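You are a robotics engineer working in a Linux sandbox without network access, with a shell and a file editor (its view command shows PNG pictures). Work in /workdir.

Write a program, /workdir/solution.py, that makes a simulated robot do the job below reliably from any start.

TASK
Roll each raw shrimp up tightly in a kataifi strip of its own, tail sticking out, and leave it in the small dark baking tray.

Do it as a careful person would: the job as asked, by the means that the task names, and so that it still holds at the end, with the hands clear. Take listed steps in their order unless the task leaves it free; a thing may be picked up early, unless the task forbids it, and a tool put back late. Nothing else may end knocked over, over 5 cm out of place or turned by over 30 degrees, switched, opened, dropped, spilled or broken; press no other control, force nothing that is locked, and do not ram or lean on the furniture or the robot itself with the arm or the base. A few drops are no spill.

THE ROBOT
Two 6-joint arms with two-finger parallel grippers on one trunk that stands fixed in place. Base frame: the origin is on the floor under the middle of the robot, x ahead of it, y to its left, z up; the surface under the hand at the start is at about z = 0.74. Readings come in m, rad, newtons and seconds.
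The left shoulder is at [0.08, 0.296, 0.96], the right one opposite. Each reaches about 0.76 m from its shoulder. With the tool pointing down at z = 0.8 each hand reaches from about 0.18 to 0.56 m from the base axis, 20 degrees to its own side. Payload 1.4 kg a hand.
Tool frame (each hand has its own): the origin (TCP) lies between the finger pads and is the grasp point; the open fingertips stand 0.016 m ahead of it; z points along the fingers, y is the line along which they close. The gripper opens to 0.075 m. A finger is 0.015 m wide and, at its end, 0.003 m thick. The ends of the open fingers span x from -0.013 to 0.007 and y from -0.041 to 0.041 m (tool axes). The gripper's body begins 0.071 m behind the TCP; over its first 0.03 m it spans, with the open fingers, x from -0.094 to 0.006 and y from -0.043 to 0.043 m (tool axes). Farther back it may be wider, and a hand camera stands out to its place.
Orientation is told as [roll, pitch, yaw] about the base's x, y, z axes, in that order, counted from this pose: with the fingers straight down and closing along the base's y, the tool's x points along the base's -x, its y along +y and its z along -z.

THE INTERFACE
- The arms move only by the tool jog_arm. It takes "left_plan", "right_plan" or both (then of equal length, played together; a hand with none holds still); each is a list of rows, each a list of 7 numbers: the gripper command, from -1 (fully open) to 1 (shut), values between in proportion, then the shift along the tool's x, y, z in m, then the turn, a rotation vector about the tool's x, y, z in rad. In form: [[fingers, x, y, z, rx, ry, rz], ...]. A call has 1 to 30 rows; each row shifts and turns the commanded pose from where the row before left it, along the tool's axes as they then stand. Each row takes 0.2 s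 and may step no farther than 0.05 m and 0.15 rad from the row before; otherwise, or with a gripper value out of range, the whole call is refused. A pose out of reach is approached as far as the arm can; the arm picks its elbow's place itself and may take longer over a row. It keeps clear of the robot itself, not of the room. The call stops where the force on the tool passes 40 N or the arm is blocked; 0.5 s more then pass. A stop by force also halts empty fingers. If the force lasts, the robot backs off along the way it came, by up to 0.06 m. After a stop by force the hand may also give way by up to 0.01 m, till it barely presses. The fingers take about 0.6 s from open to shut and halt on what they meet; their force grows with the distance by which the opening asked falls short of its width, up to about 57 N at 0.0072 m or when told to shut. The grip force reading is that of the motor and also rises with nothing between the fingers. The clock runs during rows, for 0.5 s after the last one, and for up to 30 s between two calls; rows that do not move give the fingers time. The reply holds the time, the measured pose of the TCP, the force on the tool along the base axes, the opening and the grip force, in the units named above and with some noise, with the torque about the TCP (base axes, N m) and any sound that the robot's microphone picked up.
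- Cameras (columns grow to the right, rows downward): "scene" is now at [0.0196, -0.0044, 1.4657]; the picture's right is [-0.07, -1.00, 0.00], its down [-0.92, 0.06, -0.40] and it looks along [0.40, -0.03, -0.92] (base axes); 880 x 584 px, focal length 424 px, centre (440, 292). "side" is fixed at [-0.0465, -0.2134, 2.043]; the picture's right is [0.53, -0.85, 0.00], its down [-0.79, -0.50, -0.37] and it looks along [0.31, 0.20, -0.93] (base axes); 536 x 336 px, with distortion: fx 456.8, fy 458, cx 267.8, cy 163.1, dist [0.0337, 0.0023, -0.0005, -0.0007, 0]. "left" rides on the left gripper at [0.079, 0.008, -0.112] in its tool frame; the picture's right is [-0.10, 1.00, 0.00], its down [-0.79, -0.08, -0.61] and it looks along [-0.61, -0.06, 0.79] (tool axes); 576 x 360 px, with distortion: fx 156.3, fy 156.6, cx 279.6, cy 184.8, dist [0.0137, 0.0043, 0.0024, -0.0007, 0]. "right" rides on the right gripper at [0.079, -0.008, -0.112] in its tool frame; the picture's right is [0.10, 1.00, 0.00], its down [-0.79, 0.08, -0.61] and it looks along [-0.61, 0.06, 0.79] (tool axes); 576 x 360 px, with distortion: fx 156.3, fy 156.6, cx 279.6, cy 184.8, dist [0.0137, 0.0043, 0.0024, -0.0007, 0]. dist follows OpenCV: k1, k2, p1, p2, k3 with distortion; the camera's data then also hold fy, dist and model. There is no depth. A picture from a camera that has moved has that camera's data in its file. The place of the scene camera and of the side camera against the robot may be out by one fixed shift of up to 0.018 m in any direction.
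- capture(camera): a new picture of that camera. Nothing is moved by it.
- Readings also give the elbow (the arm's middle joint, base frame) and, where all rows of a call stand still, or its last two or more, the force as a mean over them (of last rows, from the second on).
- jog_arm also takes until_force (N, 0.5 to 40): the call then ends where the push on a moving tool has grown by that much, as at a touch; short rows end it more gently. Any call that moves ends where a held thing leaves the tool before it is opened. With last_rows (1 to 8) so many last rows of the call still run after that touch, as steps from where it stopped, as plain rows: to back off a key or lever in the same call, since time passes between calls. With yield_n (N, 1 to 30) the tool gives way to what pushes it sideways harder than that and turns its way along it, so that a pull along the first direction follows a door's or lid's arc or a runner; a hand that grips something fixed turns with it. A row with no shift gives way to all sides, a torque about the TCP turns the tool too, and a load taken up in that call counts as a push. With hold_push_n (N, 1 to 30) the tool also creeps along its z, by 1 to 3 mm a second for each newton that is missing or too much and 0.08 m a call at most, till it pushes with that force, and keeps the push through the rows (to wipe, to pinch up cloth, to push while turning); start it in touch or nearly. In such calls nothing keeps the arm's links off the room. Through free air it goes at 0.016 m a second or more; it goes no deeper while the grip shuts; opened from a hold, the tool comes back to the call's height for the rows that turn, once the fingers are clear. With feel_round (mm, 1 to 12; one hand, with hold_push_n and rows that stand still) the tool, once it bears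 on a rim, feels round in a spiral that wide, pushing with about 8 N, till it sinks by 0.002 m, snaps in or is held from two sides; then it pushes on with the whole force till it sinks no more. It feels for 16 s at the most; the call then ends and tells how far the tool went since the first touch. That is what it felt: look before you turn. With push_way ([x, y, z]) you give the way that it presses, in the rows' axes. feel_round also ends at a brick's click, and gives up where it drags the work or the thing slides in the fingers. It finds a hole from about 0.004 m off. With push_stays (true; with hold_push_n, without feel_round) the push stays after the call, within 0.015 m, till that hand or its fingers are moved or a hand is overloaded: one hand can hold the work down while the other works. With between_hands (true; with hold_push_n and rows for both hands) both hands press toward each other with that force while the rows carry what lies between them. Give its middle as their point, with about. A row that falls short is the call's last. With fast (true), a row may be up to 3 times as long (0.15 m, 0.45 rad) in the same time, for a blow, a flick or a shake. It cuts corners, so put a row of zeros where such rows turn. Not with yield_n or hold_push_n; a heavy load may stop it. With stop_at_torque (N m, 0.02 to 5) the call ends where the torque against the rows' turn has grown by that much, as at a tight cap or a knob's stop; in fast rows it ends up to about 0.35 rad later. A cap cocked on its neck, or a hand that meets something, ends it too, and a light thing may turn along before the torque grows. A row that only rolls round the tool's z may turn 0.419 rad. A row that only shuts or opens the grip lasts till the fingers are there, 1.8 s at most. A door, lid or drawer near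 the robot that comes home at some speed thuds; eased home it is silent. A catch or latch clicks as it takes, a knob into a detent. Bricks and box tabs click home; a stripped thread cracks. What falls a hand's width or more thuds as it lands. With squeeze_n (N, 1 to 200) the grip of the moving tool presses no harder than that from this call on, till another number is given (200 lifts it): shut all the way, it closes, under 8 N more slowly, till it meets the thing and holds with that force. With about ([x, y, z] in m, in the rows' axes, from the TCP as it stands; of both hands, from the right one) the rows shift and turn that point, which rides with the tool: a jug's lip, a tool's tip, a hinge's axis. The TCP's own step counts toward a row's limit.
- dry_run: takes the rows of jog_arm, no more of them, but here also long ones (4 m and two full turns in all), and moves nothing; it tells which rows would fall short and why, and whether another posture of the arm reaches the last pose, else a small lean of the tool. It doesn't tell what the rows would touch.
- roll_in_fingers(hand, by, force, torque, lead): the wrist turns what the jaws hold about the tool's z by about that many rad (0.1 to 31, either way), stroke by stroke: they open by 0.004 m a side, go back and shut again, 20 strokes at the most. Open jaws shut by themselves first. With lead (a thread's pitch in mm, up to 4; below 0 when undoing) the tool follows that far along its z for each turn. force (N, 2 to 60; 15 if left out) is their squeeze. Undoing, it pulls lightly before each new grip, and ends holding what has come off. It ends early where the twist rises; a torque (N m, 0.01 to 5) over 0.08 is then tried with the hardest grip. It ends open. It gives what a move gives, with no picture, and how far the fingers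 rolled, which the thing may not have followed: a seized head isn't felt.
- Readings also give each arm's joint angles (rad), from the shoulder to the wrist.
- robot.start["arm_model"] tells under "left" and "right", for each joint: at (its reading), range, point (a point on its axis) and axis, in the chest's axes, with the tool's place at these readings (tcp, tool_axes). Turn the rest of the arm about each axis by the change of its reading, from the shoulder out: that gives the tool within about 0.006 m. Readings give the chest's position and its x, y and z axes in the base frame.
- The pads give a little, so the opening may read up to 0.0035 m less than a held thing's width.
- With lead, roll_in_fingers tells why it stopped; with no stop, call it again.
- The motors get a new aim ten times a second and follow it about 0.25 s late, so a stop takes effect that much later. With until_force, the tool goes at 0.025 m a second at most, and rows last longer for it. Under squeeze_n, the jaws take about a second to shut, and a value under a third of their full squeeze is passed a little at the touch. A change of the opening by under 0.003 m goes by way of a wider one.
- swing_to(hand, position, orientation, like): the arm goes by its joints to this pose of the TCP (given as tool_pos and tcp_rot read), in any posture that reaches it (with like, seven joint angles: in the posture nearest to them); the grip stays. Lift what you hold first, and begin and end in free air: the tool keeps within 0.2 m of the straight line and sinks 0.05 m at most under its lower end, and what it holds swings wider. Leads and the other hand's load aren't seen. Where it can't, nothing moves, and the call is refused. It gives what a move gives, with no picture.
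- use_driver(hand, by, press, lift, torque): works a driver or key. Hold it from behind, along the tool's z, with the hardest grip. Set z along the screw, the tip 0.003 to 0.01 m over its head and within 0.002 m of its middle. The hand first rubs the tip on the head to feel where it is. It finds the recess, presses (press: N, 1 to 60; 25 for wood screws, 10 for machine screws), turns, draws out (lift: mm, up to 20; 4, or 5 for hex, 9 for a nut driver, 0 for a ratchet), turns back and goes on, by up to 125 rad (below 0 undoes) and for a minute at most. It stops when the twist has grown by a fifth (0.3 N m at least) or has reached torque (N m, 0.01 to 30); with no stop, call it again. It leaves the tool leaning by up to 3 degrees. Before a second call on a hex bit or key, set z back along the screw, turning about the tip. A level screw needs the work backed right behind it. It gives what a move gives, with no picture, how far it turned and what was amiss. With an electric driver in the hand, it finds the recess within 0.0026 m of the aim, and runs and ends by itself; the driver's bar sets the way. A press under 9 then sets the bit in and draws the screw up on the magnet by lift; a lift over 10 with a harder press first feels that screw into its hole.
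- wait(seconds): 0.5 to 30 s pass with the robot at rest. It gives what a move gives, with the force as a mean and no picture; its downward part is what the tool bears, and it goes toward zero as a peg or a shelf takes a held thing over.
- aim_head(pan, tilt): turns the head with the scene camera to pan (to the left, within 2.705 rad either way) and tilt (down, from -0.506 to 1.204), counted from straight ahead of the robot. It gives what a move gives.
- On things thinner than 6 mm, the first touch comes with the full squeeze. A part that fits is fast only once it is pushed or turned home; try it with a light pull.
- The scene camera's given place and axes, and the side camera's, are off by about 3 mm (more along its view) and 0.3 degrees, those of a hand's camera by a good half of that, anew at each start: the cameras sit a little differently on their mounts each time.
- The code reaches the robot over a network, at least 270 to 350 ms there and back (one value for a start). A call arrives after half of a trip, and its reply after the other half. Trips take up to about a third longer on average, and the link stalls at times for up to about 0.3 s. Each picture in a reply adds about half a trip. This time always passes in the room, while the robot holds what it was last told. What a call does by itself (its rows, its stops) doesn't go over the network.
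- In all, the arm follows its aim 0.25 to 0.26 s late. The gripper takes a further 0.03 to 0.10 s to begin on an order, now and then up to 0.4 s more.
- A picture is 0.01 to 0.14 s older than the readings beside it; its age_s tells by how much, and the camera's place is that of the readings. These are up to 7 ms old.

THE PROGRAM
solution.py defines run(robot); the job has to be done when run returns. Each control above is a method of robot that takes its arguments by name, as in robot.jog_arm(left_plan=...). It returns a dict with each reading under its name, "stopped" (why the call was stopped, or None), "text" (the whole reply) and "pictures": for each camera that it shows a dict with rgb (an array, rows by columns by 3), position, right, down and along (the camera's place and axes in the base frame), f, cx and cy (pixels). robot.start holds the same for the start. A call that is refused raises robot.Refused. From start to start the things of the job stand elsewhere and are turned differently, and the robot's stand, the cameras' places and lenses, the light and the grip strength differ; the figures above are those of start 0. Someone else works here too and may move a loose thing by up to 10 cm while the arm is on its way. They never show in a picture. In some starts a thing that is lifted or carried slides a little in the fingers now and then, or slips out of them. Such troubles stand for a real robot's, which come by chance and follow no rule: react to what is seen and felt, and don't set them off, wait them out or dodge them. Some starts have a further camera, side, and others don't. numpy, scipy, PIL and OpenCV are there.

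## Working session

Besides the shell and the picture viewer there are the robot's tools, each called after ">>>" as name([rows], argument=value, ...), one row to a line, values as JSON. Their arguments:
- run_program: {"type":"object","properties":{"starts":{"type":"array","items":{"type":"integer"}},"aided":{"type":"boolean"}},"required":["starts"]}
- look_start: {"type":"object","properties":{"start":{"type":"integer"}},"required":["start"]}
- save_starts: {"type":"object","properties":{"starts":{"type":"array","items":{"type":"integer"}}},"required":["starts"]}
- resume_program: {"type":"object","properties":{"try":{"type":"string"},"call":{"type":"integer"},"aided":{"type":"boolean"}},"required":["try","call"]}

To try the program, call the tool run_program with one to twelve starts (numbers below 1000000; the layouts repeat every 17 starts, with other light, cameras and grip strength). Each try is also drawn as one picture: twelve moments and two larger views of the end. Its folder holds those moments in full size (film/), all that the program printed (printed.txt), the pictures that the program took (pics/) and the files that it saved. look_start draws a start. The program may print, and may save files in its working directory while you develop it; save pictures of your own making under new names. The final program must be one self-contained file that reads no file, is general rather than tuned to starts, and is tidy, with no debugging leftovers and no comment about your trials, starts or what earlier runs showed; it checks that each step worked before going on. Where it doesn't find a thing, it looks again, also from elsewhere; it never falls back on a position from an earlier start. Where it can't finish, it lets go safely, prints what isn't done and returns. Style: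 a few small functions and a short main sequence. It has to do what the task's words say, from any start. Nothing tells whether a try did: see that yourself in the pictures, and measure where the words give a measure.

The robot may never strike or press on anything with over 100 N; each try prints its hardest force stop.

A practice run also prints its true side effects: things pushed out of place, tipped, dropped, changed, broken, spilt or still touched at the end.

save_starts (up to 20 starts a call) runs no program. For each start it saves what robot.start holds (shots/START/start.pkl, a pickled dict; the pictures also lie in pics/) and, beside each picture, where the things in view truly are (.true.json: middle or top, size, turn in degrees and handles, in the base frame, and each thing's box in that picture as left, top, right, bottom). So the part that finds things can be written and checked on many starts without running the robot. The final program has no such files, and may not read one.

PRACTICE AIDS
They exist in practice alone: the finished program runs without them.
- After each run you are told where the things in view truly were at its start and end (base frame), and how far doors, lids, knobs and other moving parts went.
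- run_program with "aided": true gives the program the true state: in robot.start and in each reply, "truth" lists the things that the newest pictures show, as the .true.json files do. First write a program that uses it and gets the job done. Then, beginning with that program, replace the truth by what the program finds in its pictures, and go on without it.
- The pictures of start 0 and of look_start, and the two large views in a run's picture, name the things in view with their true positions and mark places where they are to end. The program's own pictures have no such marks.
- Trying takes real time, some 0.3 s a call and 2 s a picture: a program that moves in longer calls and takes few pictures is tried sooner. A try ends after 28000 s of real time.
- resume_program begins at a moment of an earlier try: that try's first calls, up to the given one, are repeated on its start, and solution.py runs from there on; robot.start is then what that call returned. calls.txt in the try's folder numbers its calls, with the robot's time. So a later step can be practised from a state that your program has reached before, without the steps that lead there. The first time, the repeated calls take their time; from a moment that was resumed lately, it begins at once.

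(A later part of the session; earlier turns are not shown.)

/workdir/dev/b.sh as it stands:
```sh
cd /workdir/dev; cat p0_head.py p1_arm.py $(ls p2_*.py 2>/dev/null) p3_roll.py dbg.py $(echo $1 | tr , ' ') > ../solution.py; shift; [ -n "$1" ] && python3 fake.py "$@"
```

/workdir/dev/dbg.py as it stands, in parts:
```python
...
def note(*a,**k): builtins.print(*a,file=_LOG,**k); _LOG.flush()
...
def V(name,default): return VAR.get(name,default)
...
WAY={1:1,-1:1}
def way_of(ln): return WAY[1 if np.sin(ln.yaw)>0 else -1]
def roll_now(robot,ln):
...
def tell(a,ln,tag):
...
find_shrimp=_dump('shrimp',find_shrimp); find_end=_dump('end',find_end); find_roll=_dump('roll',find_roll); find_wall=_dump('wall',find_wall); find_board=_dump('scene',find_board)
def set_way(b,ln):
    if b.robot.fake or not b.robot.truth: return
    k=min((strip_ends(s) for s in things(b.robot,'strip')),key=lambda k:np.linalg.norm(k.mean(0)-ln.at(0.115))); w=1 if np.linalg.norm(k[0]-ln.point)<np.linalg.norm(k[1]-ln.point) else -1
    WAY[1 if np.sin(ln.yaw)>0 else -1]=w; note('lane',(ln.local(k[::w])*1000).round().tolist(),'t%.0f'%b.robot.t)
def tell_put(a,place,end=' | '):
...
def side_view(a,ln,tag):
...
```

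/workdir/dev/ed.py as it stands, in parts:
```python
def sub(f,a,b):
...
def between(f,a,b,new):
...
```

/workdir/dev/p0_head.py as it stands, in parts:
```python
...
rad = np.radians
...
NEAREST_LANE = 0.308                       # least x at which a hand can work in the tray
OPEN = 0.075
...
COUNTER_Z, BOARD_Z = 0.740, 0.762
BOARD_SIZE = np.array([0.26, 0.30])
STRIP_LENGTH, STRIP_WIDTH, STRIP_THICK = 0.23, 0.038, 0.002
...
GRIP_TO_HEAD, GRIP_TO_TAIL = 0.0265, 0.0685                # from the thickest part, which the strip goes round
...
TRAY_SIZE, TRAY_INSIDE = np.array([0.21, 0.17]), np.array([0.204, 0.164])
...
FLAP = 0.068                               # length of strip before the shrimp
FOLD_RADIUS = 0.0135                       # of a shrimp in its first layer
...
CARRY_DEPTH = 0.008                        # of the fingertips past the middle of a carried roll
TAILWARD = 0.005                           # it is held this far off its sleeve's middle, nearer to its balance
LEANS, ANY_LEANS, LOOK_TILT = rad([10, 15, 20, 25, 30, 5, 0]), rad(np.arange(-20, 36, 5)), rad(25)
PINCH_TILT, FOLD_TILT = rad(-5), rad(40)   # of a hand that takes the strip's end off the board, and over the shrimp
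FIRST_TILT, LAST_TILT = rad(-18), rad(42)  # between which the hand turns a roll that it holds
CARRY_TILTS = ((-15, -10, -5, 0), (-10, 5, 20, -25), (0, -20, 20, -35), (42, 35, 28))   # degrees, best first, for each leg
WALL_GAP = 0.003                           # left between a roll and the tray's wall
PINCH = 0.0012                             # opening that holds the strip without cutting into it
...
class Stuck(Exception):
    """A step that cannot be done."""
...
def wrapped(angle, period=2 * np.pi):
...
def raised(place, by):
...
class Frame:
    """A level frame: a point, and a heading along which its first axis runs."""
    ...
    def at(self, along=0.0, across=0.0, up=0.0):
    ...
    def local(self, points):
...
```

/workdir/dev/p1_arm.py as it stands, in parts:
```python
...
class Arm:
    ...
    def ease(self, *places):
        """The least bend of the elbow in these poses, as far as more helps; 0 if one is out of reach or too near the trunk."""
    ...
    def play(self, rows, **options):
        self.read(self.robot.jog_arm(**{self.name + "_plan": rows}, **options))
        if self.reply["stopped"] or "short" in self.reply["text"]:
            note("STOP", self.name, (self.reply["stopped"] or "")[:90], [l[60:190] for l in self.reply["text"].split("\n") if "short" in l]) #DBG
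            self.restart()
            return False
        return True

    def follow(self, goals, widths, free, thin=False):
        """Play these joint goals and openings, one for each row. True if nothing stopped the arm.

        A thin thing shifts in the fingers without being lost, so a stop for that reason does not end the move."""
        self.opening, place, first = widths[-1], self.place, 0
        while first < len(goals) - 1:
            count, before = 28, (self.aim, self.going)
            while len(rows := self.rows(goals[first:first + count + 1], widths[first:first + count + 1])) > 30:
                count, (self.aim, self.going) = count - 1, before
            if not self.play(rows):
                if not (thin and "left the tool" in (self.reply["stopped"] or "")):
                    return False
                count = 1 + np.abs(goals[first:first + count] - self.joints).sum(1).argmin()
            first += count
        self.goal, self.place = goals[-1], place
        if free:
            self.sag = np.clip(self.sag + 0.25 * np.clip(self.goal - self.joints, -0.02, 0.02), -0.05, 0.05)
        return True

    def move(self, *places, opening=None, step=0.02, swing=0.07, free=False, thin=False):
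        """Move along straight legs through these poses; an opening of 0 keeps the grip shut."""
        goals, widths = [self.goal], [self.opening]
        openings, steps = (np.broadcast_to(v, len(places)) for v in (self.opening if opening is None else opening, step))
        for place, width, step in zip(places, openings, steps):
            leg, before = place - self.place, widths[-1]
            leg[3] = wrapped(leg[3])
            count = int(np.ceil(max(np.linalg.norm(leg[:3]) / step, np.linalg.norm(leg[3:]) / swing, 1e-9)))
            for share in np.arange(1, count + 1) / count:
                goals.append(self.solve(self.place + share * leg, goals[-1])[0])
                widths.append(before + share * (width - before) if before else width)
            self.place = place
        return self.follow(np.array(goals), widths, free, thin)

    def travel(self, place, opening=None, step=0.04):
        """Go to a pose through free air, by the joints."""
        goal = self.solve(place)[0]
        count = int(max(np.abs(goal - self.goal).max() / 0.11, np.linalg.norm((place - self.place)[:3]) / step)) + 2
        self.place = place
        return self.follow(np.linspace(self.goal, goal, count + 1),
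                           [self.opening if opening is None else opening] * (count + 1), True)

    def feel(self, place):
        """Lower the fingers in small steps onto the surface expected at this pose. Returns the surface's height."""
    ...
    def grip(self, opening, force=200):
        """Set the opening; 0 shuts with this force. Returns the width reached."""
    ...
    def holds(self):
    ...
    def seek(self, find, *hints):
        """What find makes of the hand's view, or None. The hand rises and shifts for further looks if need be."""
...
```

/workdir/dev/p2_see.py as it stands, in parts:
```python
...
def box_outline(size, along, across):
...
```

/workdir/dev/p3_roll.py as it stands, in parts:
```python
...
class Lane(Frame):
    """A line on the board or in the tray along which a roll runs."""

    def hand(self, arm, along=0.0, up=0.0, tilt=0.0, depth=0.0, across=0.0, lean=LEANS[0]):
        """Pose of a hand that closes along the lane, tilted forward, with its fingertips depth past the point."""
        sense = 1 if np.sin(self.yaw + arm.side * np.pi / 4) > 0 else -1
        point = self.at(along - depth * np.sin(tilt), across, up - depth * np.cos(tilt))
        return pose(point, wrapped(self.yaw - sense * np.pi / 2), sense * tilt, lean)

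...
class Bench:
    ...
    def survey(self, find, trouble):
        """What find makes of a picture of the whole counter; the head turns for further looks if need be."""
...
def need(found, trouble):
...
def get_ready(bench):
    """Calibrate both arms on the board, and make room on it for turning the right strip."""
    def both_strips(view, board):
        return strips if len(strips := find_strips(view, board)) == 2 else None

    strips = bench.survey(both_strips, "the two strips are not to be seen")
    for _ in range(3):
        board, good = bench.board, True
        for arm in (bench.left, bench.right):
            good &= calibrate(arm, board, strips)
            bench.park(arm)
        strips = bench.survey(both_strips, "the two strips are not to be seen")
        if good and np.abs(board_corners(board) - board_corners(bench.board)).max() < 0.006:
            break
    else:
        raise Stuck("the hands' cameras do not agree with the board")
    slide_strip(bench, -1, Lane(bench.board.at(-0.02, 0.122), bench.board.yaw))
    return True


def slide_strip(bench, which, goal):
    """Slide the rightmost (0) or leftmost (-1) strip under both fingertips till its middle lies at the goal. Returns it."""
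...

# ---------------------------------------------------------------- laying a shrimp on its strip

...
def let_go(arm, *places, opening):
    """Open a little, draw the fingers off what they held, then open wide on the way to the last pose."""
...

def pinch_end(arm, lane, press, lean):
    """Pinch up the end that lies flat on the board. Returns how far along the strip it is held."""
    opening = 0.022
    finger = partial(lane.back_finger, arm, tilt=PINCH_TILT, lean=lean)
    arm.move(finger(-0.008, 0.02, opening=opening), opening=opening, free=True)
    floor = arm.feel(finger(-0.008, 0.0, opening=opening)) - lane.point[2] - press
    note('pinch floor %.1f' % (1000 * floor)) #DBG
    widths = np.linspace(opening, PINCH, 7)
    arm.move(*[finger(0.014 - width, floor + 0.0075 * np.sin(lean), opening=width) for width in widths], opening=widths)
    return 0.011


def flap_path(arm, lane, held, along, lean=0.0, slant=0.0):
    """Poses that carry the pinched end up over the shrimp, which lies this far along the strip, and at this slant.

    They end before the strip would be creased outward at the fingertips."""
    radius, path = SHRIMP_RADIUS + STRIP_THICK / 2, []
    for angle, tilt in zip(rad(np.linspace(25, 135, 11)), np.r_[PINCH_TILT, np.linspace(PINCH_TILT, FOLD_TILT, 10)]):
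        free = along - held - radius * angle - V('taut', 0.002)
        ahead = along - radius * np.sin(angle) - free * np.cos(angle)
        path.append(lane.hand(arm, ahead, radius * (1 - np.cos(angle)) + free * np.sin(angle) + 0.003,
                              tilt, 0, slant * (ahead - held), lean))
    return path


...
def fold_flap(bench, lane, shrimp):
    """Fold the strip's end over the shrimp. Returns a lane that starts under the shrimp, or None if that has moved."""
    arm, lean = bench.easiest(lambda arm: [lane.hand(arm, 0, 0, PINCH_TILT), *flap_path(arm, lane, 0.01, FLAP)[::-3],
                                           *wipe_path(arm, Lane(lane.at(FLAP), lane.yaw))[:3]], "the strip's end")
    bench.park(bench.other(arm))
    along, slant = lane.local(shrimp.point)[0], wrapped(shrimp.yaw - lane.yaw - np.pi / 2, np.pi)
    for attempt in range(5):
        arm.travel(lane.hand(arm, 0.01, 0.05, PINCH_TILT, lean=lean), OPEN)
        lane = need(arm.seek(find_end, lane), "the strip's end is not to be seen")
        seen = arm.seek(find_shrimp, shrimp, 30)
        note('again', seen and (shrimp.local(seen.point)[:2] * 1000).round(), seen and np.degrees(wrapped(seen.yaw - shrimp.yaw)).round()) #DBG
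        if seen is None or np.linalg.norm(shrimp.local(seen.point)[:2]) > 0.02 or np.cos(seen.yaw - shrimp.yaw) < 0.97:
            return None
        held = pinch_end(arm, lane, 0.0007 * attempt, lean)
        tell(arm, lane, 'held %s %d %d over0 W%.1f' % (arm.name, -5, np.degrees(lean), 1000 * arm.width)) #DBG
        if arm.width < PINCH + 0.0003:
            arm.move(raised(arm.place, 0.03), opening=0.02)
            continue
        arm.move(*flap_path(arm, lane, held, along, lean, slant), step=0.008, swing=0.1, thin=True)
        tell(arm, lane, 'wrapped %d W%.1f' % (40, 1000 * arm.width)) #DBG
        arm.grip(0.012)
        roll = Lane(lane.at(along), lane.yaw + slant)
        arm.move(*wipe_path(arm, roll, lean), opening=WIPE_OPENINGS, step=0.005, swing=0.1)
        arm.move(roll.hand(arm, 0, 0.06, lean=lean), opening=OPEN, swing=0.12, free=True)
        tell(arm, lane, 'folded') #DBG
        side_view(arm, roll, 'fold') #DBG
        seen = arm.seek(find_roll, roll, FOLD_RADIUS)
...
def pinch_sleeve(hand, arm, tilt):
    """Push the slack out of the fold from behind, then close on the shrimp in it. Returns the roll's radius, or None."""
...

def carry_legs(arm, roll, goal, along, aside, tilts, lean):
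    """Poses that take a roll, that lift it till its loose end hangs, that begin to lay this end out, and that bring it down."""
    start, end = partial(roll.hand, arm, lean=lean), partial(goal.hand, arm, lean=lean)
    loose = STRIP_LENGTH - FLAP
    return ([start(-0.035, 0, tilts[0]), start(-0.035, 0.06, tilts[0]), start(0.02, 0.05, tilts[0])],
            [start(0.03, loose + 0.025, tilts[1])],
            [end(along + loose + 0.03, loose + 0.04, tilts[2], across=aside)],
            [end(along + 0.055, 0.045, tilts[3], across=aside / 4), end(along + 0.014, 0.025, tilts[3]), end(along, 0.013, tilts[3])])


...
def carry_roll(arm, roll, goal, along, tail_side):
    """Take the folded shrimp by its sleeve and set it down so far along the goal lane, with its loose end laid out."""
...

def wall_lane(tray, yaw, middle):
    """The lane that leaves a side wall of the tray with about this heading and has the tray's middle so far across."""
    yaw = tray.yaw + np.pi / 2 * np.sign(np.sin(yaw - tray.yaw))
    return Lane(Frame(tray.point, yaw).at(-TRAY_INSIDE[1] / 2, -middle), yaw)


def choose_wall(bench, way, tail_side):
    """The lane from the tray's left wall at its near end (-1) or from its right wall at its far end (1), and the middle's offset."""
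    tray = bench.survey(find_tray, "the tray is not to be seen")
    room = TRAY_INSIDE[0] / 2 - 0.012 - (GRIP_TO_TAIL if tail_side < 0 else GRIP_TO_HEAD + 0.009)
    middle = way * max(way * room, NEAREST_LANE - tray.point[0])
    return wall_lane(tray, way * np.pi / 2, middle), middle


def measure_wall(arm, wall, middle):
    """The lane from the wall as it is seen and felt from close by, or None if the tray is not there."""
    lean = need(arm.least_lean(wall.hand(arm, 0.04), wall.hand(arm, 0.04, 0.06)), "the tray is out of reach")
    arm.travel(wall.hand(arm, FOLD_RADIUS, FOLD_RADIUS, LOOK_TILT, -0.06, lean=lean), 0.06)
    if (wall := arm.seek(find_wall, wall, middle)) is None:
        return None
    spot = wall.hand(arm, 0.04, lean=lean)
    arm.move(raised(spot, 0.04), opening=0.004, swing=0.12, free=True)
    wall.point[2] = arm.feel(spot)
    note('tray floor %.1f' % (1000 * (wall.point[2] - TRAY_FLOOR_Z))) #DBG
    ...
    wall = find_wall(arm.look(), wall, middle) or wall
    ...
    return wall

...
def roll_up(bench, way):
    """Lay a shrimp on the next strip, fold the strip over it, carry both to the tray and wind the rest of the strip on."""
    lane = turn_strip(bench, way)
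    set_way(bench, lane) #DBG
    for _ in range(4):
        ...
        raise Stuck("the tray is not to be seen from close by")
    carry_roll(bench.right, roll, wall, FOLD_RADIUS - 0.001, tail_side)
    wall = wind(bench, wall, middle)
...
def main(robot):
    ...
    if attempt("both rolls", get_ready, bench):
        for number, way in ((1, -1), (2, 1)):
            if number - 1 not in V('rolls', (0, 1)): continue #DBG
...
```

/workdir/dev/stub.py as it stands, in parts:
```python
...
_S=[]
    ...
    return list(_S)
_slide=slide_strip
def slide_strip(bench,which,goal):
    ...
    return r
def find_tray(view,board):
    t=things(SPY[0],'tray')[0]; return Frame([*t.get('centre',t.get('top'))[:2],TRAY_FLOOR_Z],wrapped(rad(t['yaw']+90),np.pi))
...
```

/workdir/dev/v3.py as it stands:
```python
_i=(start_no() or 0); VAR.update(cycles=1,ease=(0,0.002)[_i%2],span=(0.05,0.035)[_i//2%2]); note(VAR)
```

```bash
cd /workdir/dev; cat > e2.py <<'E'
from ed import *
f='p3_roll.py'
sub(f,'''"""Calibrate both arms on the board, and make room on it for turning the right strip."""''','''"""Calibrate both arms on the board. Returns True."""''')
between(f,"    slide_strip(bench, -1, Lane(","# ---------------------------------------------------------------- laying",'''    return True


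# ---------------------------------------------------------------- taking a strip by its end, and turning it

def scoop_end(arm, lane, edge, lean):
    """Pinch the end that overhangs the board from below, this far along it."""
    opening = 0.02 / np.sin(-SCOOP_TILT)
    finger = partial(lane.back_finger, arm, tilt=SCOOP_TILT, lean=lean)
    arm.move(finger(-0.007, 0.01, opening=opening), opening=opening, free=True)
    arm.move(*[finger(along, up, opening=opening) for along, up in ((-0.007, -0.008), (edge, -0.008), (edge, 0.005))], step=0.004)
    widths = np.linspace(opening, PINCH, 8)
    arm.move(*[finger(edge, 0.005 + 0.1 * (opening - width), opening=width) for width in widths], opening=widths)


def pinch_end(arm, lane, press, lean):
    """Pinch up the end that lies flat on the board."""
    opening = 0.022
    finger = partial(lane.back_finger, arm, tilt=PINCH_TILT, lean=lean)
    arm.move(finger(-0.008, 0.02, opening=opening), opening=opening, free=True)
    floor = arm.feel(finger(-0.008, 0.0, opening=opening)) - lane.point[2] - press
    note('pinch floor %.1f' % (1000 * floor)) #DBG
    widths = np.linspace(opening, PINCH, 7)
    arm.move(*[finger(0.014 - width, floor + 0.0075 * np.sin(lean), opening=width) for width in widths], opening=widths)


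def overhang_of(board, lane):
    return box_outline(BOARD_SIZE, *board.local(lane.point)[:2])


def take_end(arm, board, lane, attempt, lean):
    """Look closely at the strip's end and pinch it. Returns its lane, or None if the fingers are empty."""
    scoop = overhang_of(board, lane) > 0
    arm.travel(lane.hand(arm, 0.01, 0.05, SCOOP_TILT if scoop else PINCH_TILT, lean=lean), OPEN)
    lane = need(arm.seek(find_end, lane), "the strip's end is not to be seen")
    if scoop:
        scoop_end(arm, lane, min(overhang_of(board, lane) - 0.005, 0.009 + 0.002 * attempt), lean)
    else:
        pinch_end(arm, lane, 0.0007 * attempt, lean)
    if arm.width > PINCH + 0.0003:
        return lane
    arm.move(raised(arm.place, 0.03), opening=0.02)


def carry_legs(arm, start, goal, loose, tilts, lean, aside=0.0):
    """Poses that take up a strip with so long a loose end, lift it till it hangs, bring it over the goal and lay it out."""
    start, end = partial(start.hand, arm, lean=lean), partial(goal.hand, arm, lean=lean)
    return ([start(-0.008, 0, tilts[0]), start(0.02, 0.05, tilts[0])],
            [start(0.03, loose + 0.025, tilts[1])],
            [end(loose + 0.03, loose + 0.04, tilts[2], across=aside)],
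            [end(0.055, 0.045, tilts[3], across=aside / 4), end(0.014, 0.025, tilts[3]), end(0, 0.013, tilts[3])])


def plan_carry(arm, start, goal, loose, choices, least):
    """A tilt for each leg out of these choices, and a lean, that keep the elbow bent by this much at least; or None."""
    for lean in LEANS:
        tilts = []
        for leg, degrees in enumerate(choices):
            tilts += [tilt for tilt in rad(degrees) if arm.ease(*carry_legs(arm, start, goal, loose, [tilt] * 4, lean)[leg]) > least][:1]
            if len(tilts) == leg:
                break
        else:
            return tilts, lean


def ends_of(strip):
    """The lanes from both ends of a strip."""
    return Lane(strip.at(-STRIP_LENGTH / 2), strip.yaw), Lane(strip.at(STRIP_LENGTH / 2), strip.yaw + np.pi)


def plan_turn(bench, strip, goal):
    """The arm, the end to take, where that goes, the tilts and the lean for laying this strip on the goal.

    Best is to keep the same face up, and to hold the end that comes outermost on the roll."""
    ways = sorted(product((bench.right, bench.left), ends_of(strip), ends_of(goal)[::-1]),
                  key=lambda way: (way[1].sense(way[0]) != way[2].sense(way[0])) * V('flip', 2) + V('inner', 1) * (np.cos(way[2].yaw - goal.yaw) > 0))
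    for least, (arm, start, end) in product(rad([45, 1]), ways):
        overhang = overhang_of(bench.board, start)
        if overhang < -0.008 or (overhang > 0.008 and np.cos(start.yaw) > 0.7):
            first = np.degrees([SCOOP_TILT if overhang > 0 else PINCH_TILT])
            if plan := plan_carry(arm, start, end, HELD_LENGTH, (first, *STRIP_TILTS), least):
                return arm, start, end, *plan
    raise Stuck("the strip cannot be turned within reach")


def turn_strip(bench, strip, way):
    """Lift this strip and lay it across the board, heading right (-1) or left (1). Returns its lane."""
    board = bench.board
    across = np.clip(-0.04 - board.point[1], *((-0.02, 0.02) if way > 0 else (-0.09, -0.055)))
    goal = Lane(board.at(max(-0.09, 0.325 - board.point[0]), across), board.yaw + way * np.pi / 2)
    for attempt in range(5):
        arm, start, end, tilts, lean = plan_turn(bench, strip, goal)
        note('turn', arm.name, 'scoop' if tilts[0] < PINCH_TILT - 0.1 else 'flat', 'up' if start.sense(arm) == end.sense(arm) else 'flip', 'inner' if np.cos(end.yaw - goal.yaw) > 0 else 'outer', np.degrees([*tilts, lean]).round()) #DBG
        if start := take_end(arm, board, start, attempt, lean):
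            taking, lifting, hanging, laying = carry_legs(arm, start, end, HELD_LENGTH, tilts, lean)
            note(' W%.1f' % (1000 * arm.width)) #DBG
            arm.move(taking[-1], *lifting, thin=True)
            arm.travel(*hanging, thin=True)
            arm.move(*laying[:2], step=[0.014, 0.01], free=True, thin=True)
            note(' W%.1f' % (1000 * arm.width)) #DBG
            arm.grip(0.02)
            arm.move(end.hand(arm, -0.015, 0.06, tilts[3], lean=lean), opening=0.04, free=True)
        strip = min(bench.survey(find_strips, "the strip is not to be seen"),
                    key=lambda seen: min(np.linalg.norm(seen.point - near.point) - 0.02 * (near is goal) for near in (strip, goal)))
        askew = wrapped(strip.yaw - goal.yaw, np.pi)
        lane = ends_of(Frame(strip.point, goal.yaw + askew))[0]
        note('strip', (goal.local(strip.point)[:2] * 1000).round(), np.degrees(askew).round()) #DBG
        if abs(askew) < rad(15) and np.linalg.norm(strip.point - goal.point) < 0.03 and overhang_of(board, lane) < -0.008:
            return lane
    raise Stuck("the strip cannot be laid across the board")


def ready_strip(bench, way):
    """The lane on the rightmost strip, turned if need be, from which a roll can go to the tray heading this way."""
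    strip = bench.survey(find_strips, "no strip is to be seen")[0]
    lane = max(ends_of(strip), key=lambda end: end.point[0])
    if way > 0 and V('stay', 1) and lane.point[0] < FARTHEST_END and overhang_of(bench.board, lane) < -0.008:
        return lane
    return turn_strip(bench, strip, way)


''')
between(f,"def pinch_end(arm, lane, press, lean):\n    \"\"\"Pinch up the end that lies flat on the board. Returns","def flap_path","")
sub(f,'''    def hand(self, arm, along''','''    def sense(self, arm):
        """Which way round this arm's hand closes along the lane."""
        return 1 if np.sin(self.yaw + arm.side * np.pi / 4) > 0 else -1

    def hand(self, arm, along''')
sub(f,"        sense = 1 if np.sin(self.yaw + arm.side * np.pi / 4) > 0 else -1\n        point","        sense = self.sense(arm)\n        point")
between(f,"        arm.travel(lane.hand(arm, 0.01, 0.05, PINCH_TILT, lean=lean), OPEN)\n        lane = need(arm.seek(find_end, lane), \"the strip's end is not to be seen\")\n        seen","        arm.move(*flap_path",'''        arm.travel(lane.hand(arm, 0.01, 0.05, PINCH_TILT, lean=lean), OPEN)
        seen = arm.seek(find_shrimp, shrimp, 30)
        note('again', seen and (shrimp.local(seen.point)[:2] * 1000).round(), seen and np.degrees(wrapped(seen.yaw - shrimp.yaw)).round()) #DBG
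        if seen is None or np.linalg.norm(shrimp.local(seen.point)[:2]) > 0.02 or np.cos(seen.yaw - shrimp.yaw) < 0.97:
            return None
        if (taken := take_end(arm, bench.board, lane, attempt, lean)) is None:
            continue
        lane, held = taken, V('held', 0.011)
        tell(arm, lane, 'held %s %d %d over0 W%.1f' % (arm.name, -5, np.degrees(lean), 1000 * arm.width)) #DBG
''')
between(f,"def carry_legs(arm, roll, goal, along, aside","def wall_lane",'''def carry_roll(arm, roll, wall, tail_side):
    """Take the folded shrimp by its sleeve and set it down at the wall, with its loose end laid out."""
    goal, loose = Lane(wall.at(FOLD_RADIUS - 0.001, tail_side * TAILWARD), wall.yaw), STRIP_LENGTH - FLAP
    plan = partial(plan_carry, arm, Lane(roll.at(-0.018), roll.yaw), goal, loose, ROLL_TILTS)
    tilts, lean = need(plan(rad(45)) or plan(rad(1)), "the roll cannot be carried within reach")
    behind = roll.hand(arm, -0.03, 0, tilts[0], lean=lean)
    arm.travel(raised(behind, 0.06), 0.004)
    roll.point[2] = arm.feel(behind)
    note('carry', arm.name, np.degrees([*tilts, lean]).round(), 'floor %.1f' % (1000 * (roll.point[2] - BOARD_Z))) #DBG
    arm.move(raised(behind, 0.045))
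    for _ in range(4):
        arm.move(roll.hand(arm, 0, 0.06, tilts[0], lean=lean), opening=OPEN, free=True)
        roll = need(arm.seek(find_roll, roll, FOLD_RADIUS), "the folded shrimp is not to be seen")
        roll.point = roll.at(across=tail_side * TAILWARD)
        taking, lifting, hanging, laying = carry_legs(arm, roll, goal, loose, tilts, lean, tail_side * V('aside', 0.01))
        radius = pinch_sleeve(partial(roll.hand, arm, lean=lean), arm, tilts[0])
        tell(arm, roll, 'pinched') #DBG
        if radius and arm.move(taking[-1], *lifting) and arm.holds():
            break
        arm.grip(0.04)
    else:
        raise Stuck("the folded shrimp cannot be lifted")
    arm.travel(*hanging)
    arm.move(*laying[:2], free=True, step=[0.014, 0.01])
    tell(arm, goal, 'over') #DBG
    if not arm.holds():
        raise Stuck("the folded shrimp slipped out of the fingers")
    hand = partial(goal.hand, arm, tilt=tilts[3], lean=lean)
    up = radius + V('drop', 0.009)
    arm.move(hand(0.004, up + 0.004, depth=CARRY_DEPTH), hand(0, up, depth=CARRY_DEPTH), step=0.004)
    tell(arm, goal, 'down') #DBG
    let_go(arm, hand(0, up, depth=-0.018), hand(0, radius, depth=-0.035), opening=0.06)
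    tell(arm, goal, 'left') #DBG
    side_view(arm, goal, 'left') #DBG


''')
between(f,"def choose_wall","def measure_wall",'''def choose_wall(bench, way, tail_side):
    """The lane from the near end of the tray's right wall (1) or the far end of its left wall (-1), and the middle's offset."""
    tray = bench.survey(find_tray, "the tray is not to be seen")
    room = TRAY_INSIDE[0] / 2 - 0.012 - (GRIP_TO_TAIL if tail_side > 0 else GRIP_TO_HEAD + 0.009)
    middle = way * max(-way * room, NEAREST_LANE - tray.point[0])
    return wall_lane(tray, way * np.pi / 2, middle), middle


''')
sub(f,"    lane = turn_strip(bench, way)\n","    lane = ready_strip(bench, way)\n")
sub(f,"carry_roll(bench.right, roll, wall, FOLD_RADIUS - 0.001, tail_side)","carry_roll(bench.right, roll, wall, tail_side)")
sub(f,"((1, -1), (2, 1))","((1, 1), (2, -1))")
sub(f,"    set_way(bench, lane) #DBG","    set_way(bench, lane, way) #DBG")
f='p0_head.py'
between(f,"CARRY_TILTS =","WALL_GAP",'''ROLL_TILTS = ((-15, -10, -5, 0), (-10, 5, 20, -25), (0, -20, 20, -35), (42, 35, 28))   # degrees, best first, for each leg of a carry
STRIP_TILTS = ((0, 15, -15, 30, -30), (0, -15, 15, -30, 30, -40), (-35, -20, -10, 0))
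SCOOP_TILT = rad(-35)                      # of a hand that takes an end which overhangs the board
HELD_LENGTH = 0.22                         # of a strip that hangs by its end
FARTHEST_END = 0.49                        # greatest x at which a strip's end is folded over as it lies
''')
f='p1_arm.py'
sub(f,"def travel(self, place, opening=None, step=0.04):","def travel(self, place, opening=None, step=0.04, thin=False):")
sub(f,"else opening] * (count + 1), True)","else opening] * (count + 1), True, thin)")
f='dbg.py'
sub(f,"def way_of(ln): return WAY[1 if np.sin(ln.yaw)>0 else -1]","def way_of(ln): return WAY[1 if np.sin(ln.yaw-np.pi/4)>0 else -1]")
sub(f,"def set_way(b,ln):","def set_way(b,ln,way):")
sub(f,"WAY[1 if np.sin(ln.yaw)>0 else -1]=w;","WAY[way]=w;")
f='stub.py'
between(f,"_slide=slide_strip","def find_tray",'''_plan=plan_turn
def plan_turn(bench,strip,goal): _S[0]=goal; return _plan(bench,strip,goal)
_rs=ready_strip
def ready_strip(bench,way):
    r=_rs(bench,way); _S.pop(0); return r
''')
sub('fake.py','"slide"','"turn"')
E
python3 e2.py; echo "_i=(start_no() or 0); VAR.update(cycles=5); note(VAR)" > v3.py; time sh b.sh v3.py,stub.py $(seq 0 16) 2>&1 | sed 's/over0 W20//g; s/z[-0-9]* w250 w250//g'
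```

```text
== 0 time 367 p L [-34  0 10] |held R -5 10 |c R [-15  5  0 42 10]|turn L flat up inner [ -5 15 -40 -35 10]|p L [-76  0 10] |held R -5 10 |c R [-15  5  0 42 10]  
== 1 time 396 turn R scoop up outer [-35 -15  0  0 15]|p L [-88  0 20] |held R -5 25 |c R [-15 -10  0 42 10]|turn R scoop up inner [-35 -30 15  0 10]|p L [46 0 10] |held R -5 14 |c R [-10  5 -20 42 10]  
== 2 time 398 turn R scoop up outer [-35  0  0 -10 10]|p L [17 0 30] |held R -5 10 |c R [-15 -10  0 42 10]|turn R scoop up inner [-35 -15  0 -20 10]|p L [44 10 30] |held R -5 10 |c R [-15 -10 -35 42 10]  
== 3 time 369 p L [-41  0 -5] |held R -5 10 |c R [-15 -10  0 42 10]|turn L flat up inner [ -5 15 -30 -35 10]|p L [96 0 10] |held R -5 10 |c R [-15  5  0 42 10]  
== 4 time 370 p L [-66  0 10] |held R -5 10 |c R [-15  5  0 42 10]|turn L flat up inner [ -5 15 -40 -35 10]|p L [90 0 10] |held R -5 10 |c R [-15 -10  0 42 10]  
== 5 time 369 p L [-42  0 20] |held R -5 10 |c R [-15 -10  0 42 10]|turn R flat flip inner [ -5 15  0 -20 25]|p L [73 0 10] |held R -5 10 |c R [-15 -10 -20 42 10]  
== 6 time 394 turn R flat up inner [ -5 15 -15 -35 10]|p L [86 0 10] |held R -5 10 |c R [-15 -10  0 42 10]|turn R flat up outer [ -5 15  0 -35 30]|p L [-100  0  10] |held R -5 10 |c R [-15 -10 -20 42 10]  
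== 7 time 395 turn R scoop up outer [-35  0  0  0 10]|p L [-45  0 10] |held R -5 14 |c R [-15 -10  0 42 10]|turn R scoop up inner [-35 -15  0 -20 10]|p L [22 0 10] |held R -5 10 |c R [-15 -10 -35 42 10]  
== 8 time 367 p L [37 0 30] |held R -5 10 |c R [-15  5  0 42 10]|turn R flat up outer [ -5 15  0 -35 25]|p L [-122  0  10] |held R -5 10 |c R [-15 -10  0 42 10]  
== 9 time 367 p L [-91  0 25] |held R -5 10 |c R [-15  5  0 42 10]|turn R flat up outer [ -5 15  0 -35 25]|p L [84 0 10] |held R -5 10 |c R [-15 -10  0 42 10]  
== 10 time 373 p L [-62  0 15] |held R -5 10 |c R [-15 -10  0 42 10]|turn R flat up outer [ -5 15 -15 -35 10]|p L [-107  0  10] |held R -5 10 |c R [-15 -10  0 42 10]  
== 11 time 394 turn R scoop up outer [-35  0  0 -20 10]|p L [-66  0 10] |held R -5 10 |c R [-15 -10  0 42 10]|turn L flat up inner [ -5  0 -40 -20 30]|p L [19 0 10] |held R -5 10 |c R [-15 -10 -20 42 10]  
== 12 time 387 turn L scoop up inner [-35  0  0 -20 10]|p L [-96  0 10] |held L -5 10 |c R [-15 -10  0 42 10]|turn L scoop up outer [-35  0  0  0 10]|p L [56 0 10] |held L -5 14 |c R [-5 5 0 42 10]  
== 13 time 352 p L [-42  0 10] |held L -5 14 |c R [ 0 20 0 42 10]|turn L flat up inner [ -5 15 -30 -35 10]|p L [-85  0 10] |held L -5 10 |c R [-5 5 0 42 10]  
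== 14 time 371 p L [-36  0 10] |held R -5 10 |c R [-15 -10  0 42 10]|turn R flat up outer [ -5 15 -15 -35 20]|p L [113  0 10] |held R -5 10 |c R [-15 -10  0 42 10]  
== 15 time 396 turn R scoop up outer [-35  0  0  0 10]|p L [48 0 10] |held R -5 10 |c R [-15 -10  0 42 10]|turn R scoop up inner [-35 -15  0 -10 10]|p L [66 10 15] |held R -5 10 |c R [-15 -10 -20 42 15]  
== 16 time 371 p L [101  0 10] |held R -5 10 |c R [-15 -10  0 42 10]|turn R flat up outer [ -5 15 -15 -35 15]|p L [-69  0 10] |held R -5 10 |c R [-15 -10  0 42 10]  
real	0m36.837s
user	0m36.654s
sys	0m0.244s
```

```bash
cd /workdir/dev; echo "_i=(start_no() or 0); VAR.update(cycles=1); note(VAR)" > v3.py; sh b.sh v3.py
```

```text
(no output)
```

>>> run_program(starts=[0,1,5,8,12,13], aided=true)

```text
start 0: the program ran to its end; ended at 552 s after 309 calls; force stops 0; side effects: none; picture: runs/050_start0/film.png
truly, at the start (base frame, m): small dark baking tray top [0.34, -0.235, 0.744], turned -90.0 degrees; buttered kataifi strip middle [0.333, 0.093, 0.763], its own corners [[0.219, 0.114, 0.761], [0.218, 0.074, 0.761], [0.449, 0.074, 0.763], [0.449, 0.109, 0.763]], 100% lying open; buttered kataifi strip middle [0.331, -0.037, 0.763], its own corners [[0.216, -0.017, 0.761], [0.217, -0.054, 0.761], [0.445, -0.058, 0.763], [0.448, -0.019, 0.763]], 100% lying open; straightened raw shrimp middle [0.297, 0.328, 0.755], turned -34.0 degrees; straightened raw shrimp middle [0.473, 0.328, 0.75], turned -76.0 degrees; pastry board middle [0.363, 0.027, 0.751], turned -91.0 degrees; blue shrimp dish middle [0.289, 0.304, 0.746], turned -83.0 degrees; small dark baking tray middle [0.34, -0.235, 0.747], turned -90.0 degrees; recipe leaflet middle [0.612, 0.05, 0.873],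 turned -89.0 degrees
truly, at the end (base frame, m): small dark baking tray top [0.34, -0.231, 0.744], turned -89.0 degrees; buttered kataifi strip middle [0.384, -0.189, 0.753], its own corners [[0.365, -0.273, 0.745], [0.405, -0.273, 0.746], [0.402, -0.163, 0.774], [0.375, -0.151, 0.757]], 61% lying open; buttered kataifi strip middle [0.304, -0.267, 0.752], its own corners [[0.329, -0.181, 0.745], [0.292, -0.181, 0.745], [0.283, -0.302, 0.77], [0.315, -0.31, 0.756]], 65% lying open; straightened raw shrimp middle [0.324, -0.294, 0.757], turned 174.0 degrees; straightened raw shrimp middle [0.362, -0.166, 0.757], turned -1.0 degrees; blue shrimp dish middle [0.289, 0.304, 0.746], turned -83.0 degrees; small dark baking tray middle [0.34, -0.231, 0.747], turned -89.0 degrees; sealed dough carton middle [0.6, -0.328, 0.765], turned -94.0 degrees; pastry board middle [0.363, 0.027, 0.751], turned -91.0 degrees
Not done: roll 1, since the strip does not wind up
Not done: roll 2, since the strip does not wind up

start 1: the program ran to its end; ended at 757 s after 421 calls; force stops 1, the hardest at 43 N; side effects: none; picture: runs/050_start1/film.png
truly, at the start (base frame, m): small dark baking tray top [0.49, -0.285, 0.744], turned -90.0 degrees; buttered kataifi strip middle [0.483, 0.05, 0.763], its own corners [[0.368, 0.068, 0.761], [0.368, 0.028, 0.761], [0.599, 0.034, 0.763], [0.598, 0.07, 0.763]], 100% lying open; buttered kataifi strip middle [0.484, -0.08, 0.763], its own corners [[0.368, -0.062, 0.761], [0.371, -0.099, 0.761], [0.598, -0.097, 0.763], [0.6, -0.058, 0.763]], 100% lying open; straightened raw shrimp middle [0.324, 0.179, 0.75], turned -88.0 degrees; straightened raw shrimp middle [0.537, 0.289, 0.755], turned -134.0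 degrees; pastry board middle [0.515, -0.015, 0.751], turned -89.0 degrees; small dark baking tray middle [0.49, -0.285, 0.747], turned -90.0 degrees; blue shrimp dish middle [0.536, 0.257, 0.746], turned -112.0 degrees
truly, at the end (base frame, m): small dark baking tray top [0.49, -0.285, 0.744], turned -90.0 degrees; buttered kataifi strip middle [0.544, -0.228, 0.755], its own corners [[0.57, -0.214, 0.749], [0.53, -0.219, 0.747], [0.531, -0.291, 0.745], [0.566, -0.289, 0.745]], 46% lying open; buttered kataifi strip middle [0.439, -0.318, 0.751], its own corners [[0.466, -0.229, 0.75], [0.429, -0.228, 0.749], [0.409, -0.362, 0.755], [0.444, -0.363, 0.752]], 69% lying open; straightened raw shrimp middle [0.522, -0.218, 0.759], turned -1.0 degrees; straightened raw shrimp middle [0.455, -0.348, 0.758], turned 179.0 degrees; small dark baking tray middle [0.49, -0.285, 0.747], turned -90.0 degrees; blue shrimp dish middle [0.536, 0.257, 0.746], turned -112.0 degrees
Not done: roll 1, since the strip does not wind up
Not done: roll 2, since the strip does not wind up

start 5: the program ran to its end; ended at 557 s after 309 calls; force stops 0; side effects: none; picture: runs/050_start5/film.png
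truly, at the start (base frame, m): small dark baking tray top [0.44, -0.335, 0.744], turned -90.0 degrees; buttered kataifi strip middle [0.381, 0.023, 0.763], its own corners [[0.271, 0.061, 0.761], [0.264, 0.022, 0.761], [0.492, -0.013, 0.763], [0.498, 0.023, 0.763]], 100% lying open; buttered kataifi strip middle [0.36, -0.105, 0.763], its own corners [[0.249, -0.067, 0.761], [0.245, -0.104, 0.761], [0.469, -0.142, 0.763], [0.477, -0.104, 0.763]], 100% lying open; straightened raw shrimp middle [0.41, 0.221, 0.755], turned -42.0 degrees; straightened raw shrimp middle [0.53, 0.255, 0.75], turned 73.0 degrees; blue shrimp dish middle [0.367, 0.244, 0.746], turned -90.0 degrees; pastry board middle [0.401, -0.046, 0.751], turned -100.0 degrees; small dark baking tray middle [0.44, -0.335, 0.747], turned -90.0 degrees; recipe leaflet middle [0.713, 0.026, 0.873], turned -89.0 degrees
truly, at the end (base frame, m): small dark baking tray top [0.439, -0.341, 0.744], turned -89.0 degrees; buttered kataifi strip middle [0.486, -0.304, 0.752], its own corners [[0.507, -0.391, 0.745], [0.467, -0.392, 0.745], [0.47, -0.263, 0.76], [0.506, -0.268, 0.764]], 66% lying open; buttered kataifi strip middle [0.381, -0.375, 0.751], its own corners [[0.401, -0.284, 0.745], [0.364, -0.286, 0.748], [0.36, -0.419, 0.762], [0.395, -0.42, 0.755]], 67% lying open; straightened raw shrimp middle [0.474, -0.279, 0.757], turned 0.0 degrees; straightened raw shrimp middle [0.398, -0.405, 0.757], turned -178.0 degrees; blue shrimp dish middle [0.367, 0.244, 0.746], turned -90.0 degrees; small dark baking tray middle [0.439, -0.341, 0.747], turned -89.0 degrees; pastry board middle [0.401, -0.046, 0.751], turned -100.0 degrees
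Not done: roll 1, since the strip does not wind up
Not done: roll 2, since the strip does not wind up

start 8: the program ran to its end; ended at 508 s after 312 calls; force stops 0; side effects: kw strip is still touched; picture: runs/050_start8/film.png
truly, at the start (base frame, m): small dark baking tray top [0.39, -0.335, 0.744], turned -90.0 degrees; buttered kataifi strip middle [0.368, -0.009, 0.763], its own corners [[0.252, 0.006, 0.761], [0.253, -0.034, 0.761], [0.484, -0.023, 0.763], [0.483, 0.013, 0.763]], 100% lying open; buttered kataifi strip middle [0.372, -0.139, 0.763], its own corners [[0.256, -0.125, 0.761], [0.259, -0.162, 0.761], [0.487, -0.154, 0.763], [0.487, -0.115, 0.763]], 100% lying open; straightened raw shrimp middle [0.335, 0.216, 0.755], turned 37.0 degrees; straightened raw shrimp middle [0.461, 0.174, 0.75], turned -122.0 degrees; blue shrimp dish middle [0.314, 0.199, 0.746], turned -84.0 degrees; pastry board middle [0.401, -0.073, 0.751], turned -88.0 degrees; small dark baking tray middle [0.39, -0.335, 0.747], turned -90.0 degrees; recipe leaflet middle [0.656, -0.032, 0.873], turned -88.0 degrees
truly, at the end (base frame, m): small dark baking tray top [0.39, -0.337, 0.744], turned -90.0 degrees; buttered kataifi strip middle [0.325, -0.028, 0.774], its own corners [[0.354, 0.04, 0.763], [0.314, 0.043, 0.763], [0.312, -0.015, 0.766], [0.341, -0.034, 0.767]], 64% lying open; buttered kataifi strip middle [0.292, -0.434, 0.877], its own corners [[0.302, -0.445, 0.766], [0.304, -0.443, 0.768], [0.303, -0.433, 0.979], [0.274, -0.45, 0.973]], 9% lying open; straightened raw shrimp middle [0.312, -0.055, 0.773], turned 1.0 degrees; straightened raw shrimp middle [0.292, -0.033, 0.776], turned -12.0 degrees; blue shrimp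 dish middle [0.314, 0.199, 0.746], turned -84.0 degrees; small dark baking tray middle [0.39, -0.337, 0.747], turned -90.0 degrees; sealed dough carton middle [0.65, -0.428, 0.765], turned -94.0 degrees; pastry board middle [0.401, -0.073, 0.751], turned -88.0 degrees
Not done: roll 1, since the folded shrimp is not to be seen
Not done: roll 2, since no strip is to be seen

start 12: the program ran to its end; ended at 216 s after 122 calls; force stops 0; side effects: kw strip is still touched; kw strip is still touched; picture: runs/050_start12/film.png
truly, at the start (base frame, m): small dark baking tray top [0.44, -0.185, 0.744], turned -90.0 degrees; buttered kataifi strip middle [0.413, 0.173, 0.763], its own corners [[0.298, 0.193, 0.761], [0.297, 0.153, 0.761], [0.528, 0.155, 0.763], [0.529, 0.191, 0.763]], 100% lying open; buttered kataifi strip middle [0.412, 0.043, 0.763], its own corners [[0.296, 0.063, 0.761], [0.298, 0.026, 0.761], [0.525, 0.023, 0.763], [0.528, 0.062, 0.763]], 100% lying open; straightened raw shrimp middle [0.524, 0.391, 0.75], turned -124.0 degrees; straightened raw shrimp middle [0.39, 0.378, 0.755], turned -96.0 degrees; blue shrimp dish middle [0.356, 0.381, 0.746], turned -92.0 degrees; pastry board middle [0.443, 0.108, 0.751], turned -91.0 degrees; small dark baking tray middle [0.44, -0.185, 0.747], turned -90.0 degrees; recipe leaflet middle [0.704, 0.091, 0.873], turned -90.0 degrees
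truly, at the end (base frame, m): small dark baking tray top [0.44, -0.185, 0.744], turned -90.0 degrees; buttered kataifi strip middle [0.333, 0.421, 0.898], its own corners [[0.305, 0.423, 0.984], [0.308, 0.395, 0.991], [0.335, 0.41, 0.788], [0.345, 0.444, 0.788]], 16% lying open; buttered kataifi strip middle [0.331, 0.402, 0.876], its own corners [[0.3, 0.391, 0.765], [0.335, 0.404, 0.763], [0.353, 0.428, 0.969], [0.333, 0.418, 0.985]], 13% lying open; straightened raw shrimp middle [0.524, 0.391, 0.75], turned -124.0 degrees; straightened raw shrimp middle [0.39, 0.378, 0.755], turned -96.0 degrees; blue shrimp dish middle [0.356, 0.381, 0.746], turned -92.0 degrees; small dark baking tray middle [0.44, -0.185, 0.747], turned -90.0 degrees; pastry board middle [0.443, 0.108, 0.751], turned -91.0 degrees
Not done: roll 1, since the strip is not to be seen
Not done: roll 2, since no strip is to be seen

start 13: the program ran to its end; ended at 499 s after 286 calls; force stops 0; side effects: none; picture: runs/050_start13/film.png
truly, at the start (base frame, m): small dark baking tray top [0.39, -0.185, 0.744], turned -90.0 degrees; buttered kataifi strip middle [0.36, 0.178, 0.763], its own corners [[0.245, 0.201, 0.761], [0.244, 0.161, 0.761], [0.475, 0.157, 0.763], [0.476, 0.192, 0.763]], 100% lying open; buttered kataifi strip middle [0.355, 0.048, 0.763], its own corners [[0.24, 0.071, 0.761], [0.241, 0.034, 0.761], [0.468, 0.025, 0.763], [0.472, 0.064, 0.763]], 100% lying open; straightened raw shrimp middle [0.335, 0.368, 0.756], turned -42.0 degrees; straightened raw shrimp middle [0.426, 0.38, 0.755], turned -85.0 degrees; pastry board middle [0.388, 0.112, 0.751], turned -92.0 degrees; blue shrimp dish middle [0.392, 0.376, 0.746], turned -81.0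 degrees; small dark baking tray middle [0.39, -0.185, 0.747], turned -90.0 degrees; recipe leaflet middle [0.65, 0.107, 0.873], turned -88.0 degrees
truly, at the end (base frame, m): small dark baking tray top [0.389, -0.192, 0.744], turned -89.0 degrees; buttered kataifi strip middle [0.427, -0.16, 0.751], its own corners [[0.409, -0.254, 0.745], [0.449, -0.253, 0.745], [0.444, -0.117, 0.75], [0.413, -0.13, 0.747]], 73% lying open; buttered kataifi strip middle [0.326, -0.236, 0.753], its own corners [[0.342, -0.152, 0.748], [0.305, -0.154, 0.748], [0.314, -0.269, 0.768], [0.349, -0.277, 0.757]], 64% lying open; straightened raw shrimp middle [0.354, -0.262, 0.758], turned 173.0 degrees; straightened raw shrimp middle [0.402, -0.121, 0.758], turned -1.0 degrees; blue shrimp dish middle [0.392, 0.376, 0.746], turned -81.0 degrees; small dark baking tray middle [0.389, -0.192, 0.747], turned -89.0 degrees; sealed dough carton middle [0.65, -0.278, 0.765], turned -94.0 degrees; pastry board middle [0.389, 0.112, 0.751], turned -92.0 degrees
Not done: roll 1, since the strip does not wind up
Not done: roll 2, since the strip does not wind up
```

```bash
cd /workdir/runs; for s in 0 1 5 8 12 13; do echo == $s; grep -E "^(turn|strip|lane| W|STOP|STUCK|NONE|FAR|pinch floor|laid)" 050_start$s/log.txt | cut -c1-70 | tr '\n' '|' | sed 's/  */ /g; s/\.0//g'; echo; done; cd ../dev; python3 folds.py 050
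```

```text
== 0
lane [[-2, 8, 1], [228, 9, -1]] t83|laid [77. 3.] w74 tip76,62 s79,5,13 y-1 a81 r76 o1 L155,2,-1|laid [70. 1.] w75 tip71,61 s74,5,13 y0 a80 r70 o2 L161,3,-1|pinch floor -1|STUCK the strip does not wind up|turn left flat up inner [ -5. 15. -40. -35. 10.]|pinch floor -0.5| W2.4| W2.1|strip [-17. -13.] -4|lane [[28, -0, 3], [240, 3, -21]] t339|laid [54. 3.] w74 tip51,63 s58,0,13 y0 a78 r48 o1 L165,3,-21|laid [69. 1.] w75 tip68,61 s74,-3,13 y0 a81 r64 o2 L149,5,-21|pinch floor 1.5|STUCK the strip does not wind up|
== 1
turn right scoop up outer [-35. -15. 0. 0. 15.]| W2| W2|strip [14. 4.] 5|lane [[11, -6, 1], [214, -18, 6]] t118|laid [59. 9.] w75 tip62,61 s62,13,13 y0 a78 r59 o-8 L146,-20,5|laid [ 69. -11.] w75 tip65,60 s70,-15,11 y-2 a82 r68 o10 L136,-1,5|laid [69. 3.] w75 tip66,63 s70,-2,13 y0 a80 r69 o-2 L135,-14,5|pinch floor 0.2|pinch floor -0.9|STUCK the strip does not wind up|turn right scoop up inner [-35. -30. 15. 0. 10.]| W2| W2|strip [-9. -2.] 5|lane [[-4, 0, 1], [223, 6, 1]] t445|laid [71. -3.] w75 tip68,61 s68,-6,12 y0 a81 r72 o3 L155,10,1|FAR r [-2. -2. 5.] [ 2. -8. 7.]|FAR r [ 1. 1. -0.] [ 1. -6. 6.]|FAR r [ 1. 1. -0.] [ 1. -8. 7.]|STOP right stopped in row 5 (right hand): the force on the tool passed|laid [ 49. -11.] w75 tip45,61 s45,-17,9 y0 a108 r36 o15 L157,13,1|laid [51. 9.] w75 tip53,62 s50,13,11 y4 a98 r56 o-5 L136,-8,1|laid [66. -1.] w75 tip66,62 s66,2,11 y3 a96 r72 o5 L119,2,1|pinch floor 0.5|STUCK the strip does not wind up|
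== 5
lane [[3, -11, 1], [232, -13, -1]] t82|laid [68. 8.] w75 tip67,63 s68,-10,13 y3 a80 r67 o-2 L163,-4,-1|laid [68. 3.] w75 tip67,62 s68,-5,13 y0 a80 r69 o-3 L161,-5,-1|pinch floor -0.7|STUCK the strip does not wind up|turn right flat flip inner [ -5. 15. 0. -20. 25.]|pinch floor 1.8| W1.8| W1.6|strip [ 7. -7.] -2|lane [[-5, 1, 16], [209, -2, -13]] t348|laid [75. -2.] w75 tip73,63 s65,-5,13 y0 a92 r64 o2 L150,-1,-13|laid [65. 1.] w75 tip65,60 s55,-1,13 y1 a93 r55 o-1 L158,-4,-13|pinch floor 1.2|STUCK the strip does not wind up|
== 8
turn right flat up inner [ -5. 15. -15. -35. 10.]|pinch floor -0.3| W1.8| W1.4|strip [ 44. -53.] -90|turn right flat up inner [ -5. 15. -15. -35. 25.]|pinch floor 1.1| W2.5| W2.2|strip [ 6. -11.] -6|lane [[0, 8, 12], [218, 23, 4]] t166|laid [ 69. -10.] w75 tip70,60 s62,2,19 y2 a83 r60 o13 L157,19,6|laid [66. 1.] w75 tip70,61 s59,14,20 y2 a81 r56 o3 L160,8,4|pinch floor 5.1|NONE shrimp 19|NONE shrimp 20|NONE shrimp 21|NONE shrimp 22|NONE shrimp 23|laid [51. 1.] w75 tip36,61 s43,20,11 y-3 a73 r9 o-9 L125,-9,1|laid [72. 18.] w75 tip74,62 s15,26,13 y-6 a280 r26 o1 L159,1,1|laid [68. -0.] w75 tip69,62 s14,24,13 y-6 a280 r26 o1 L159,1,1|pinch floor 2.8|NONE roll 36|NONE roll 37|NONE roll 38|NONE roll 43|NONE roll 44|NONE roll 45|NONE roll 46|NONE roll 47|STUCK the folded shrimp is not to be seen|STUCK no strip is to be seen|
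== 12
turn left scoop up inner [-35. -15. 0. -10. 10.]| W1.8| W1.6|strip [-8. -2.] 0|turn left flat up outer [ -5. 0. -30. -35. 10.]|pinch floor 0.8|strip [-8. -2.] 0|turn left flat up outer [ -5. 0. -30. -35. 10.]|pinch floor -1.4| W2.4| W2.2|STUCK the strip is not to be seen|STUCK no strip is to be seen|
== 13
lane [[2, 5, 1], [231, 5, -1]] t74|laid [68. -2.] w75 tip69,60 s69,1,12 y0 a81 r69 o2 L161,2,-1|pinch floor 2|STUCK the strip does not wind up|turn left flat up inner [ -5. 15. -30. -35. 10.]|pinch floor -0.4| W1.8| W1.2|strip [ -0. -18.] -7|lane [[19, -3, 1], [217, 2, -21]] t297|laid [54. 4.] w75 tip53,62 s58,3,13 y0 a77 r54 o-2 L145,3,-21|laid [69. 1.] w75 tip68,62 s73,-1,12 y0 a81 r68 o2 L131,7,-21|pinch floor 0.5|STUCK the strip does not wind up|
050_5 | r  -5/10 ov0 tip10 s69 L161 | last40 a191 r31 L161 | f 259/20/161 | p 289/15/161 | W z13 a316 k18
050_5 | r  -5/10 ov0 tip11 s50 L158 | last40 a209 r42 L150 | f 277/21/157 | p 294/16/150 | W z18 a322 k13
050_0 | r  -5/10 ov0 tip12 s69 L161 | last40 a201 r34 L159 | f 281/20/160 | p 293/19/155 | W z14 a305 k19
050_0 | r  -5/10 ov0 tip11 s77 L149 | last40 a202 r31 L148 | f 279/22/149 | p 283/20/146 | W z14 a338 k22
050_13 | l  -5/25 ov0 tip10 s68 L162 | last40 a189 r25 L161 | f 273/20/153 | p 270/13/150 | W z16 a321 k25
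050_13 | l  -5/14 ov0 tip12 s73 L130 | last40 a205 r34 L130 | f 282/17/130 | p 288/16/127 | W z12 a302 k19
050_1 | r  -5/25 ov0 tip11 s65 L134 | last40 a223 r36 L133 | f 280/20/134 | p 284/16/128 | W z13 a302 k19
050_1 | r  -5/14 ov0 tip13 s70 L155 | last40 a84 r64 L155 | f 96/98/94
050_1 | r  -5/10 ov0 tip8 s61 L119 | last40 a205 r51 L115 | f 277/35/119 | p 275/30/118 | W z17 a280 k64
050_8 | r  -5/10 ov0 tip11 s46 L163 | last40 a186 r25 L123 | f 270/18/146
050_8 | r  -5/20 ov0 tip12 s43 L115 | last40 a257 r26 L92 | f 284/29/95
```

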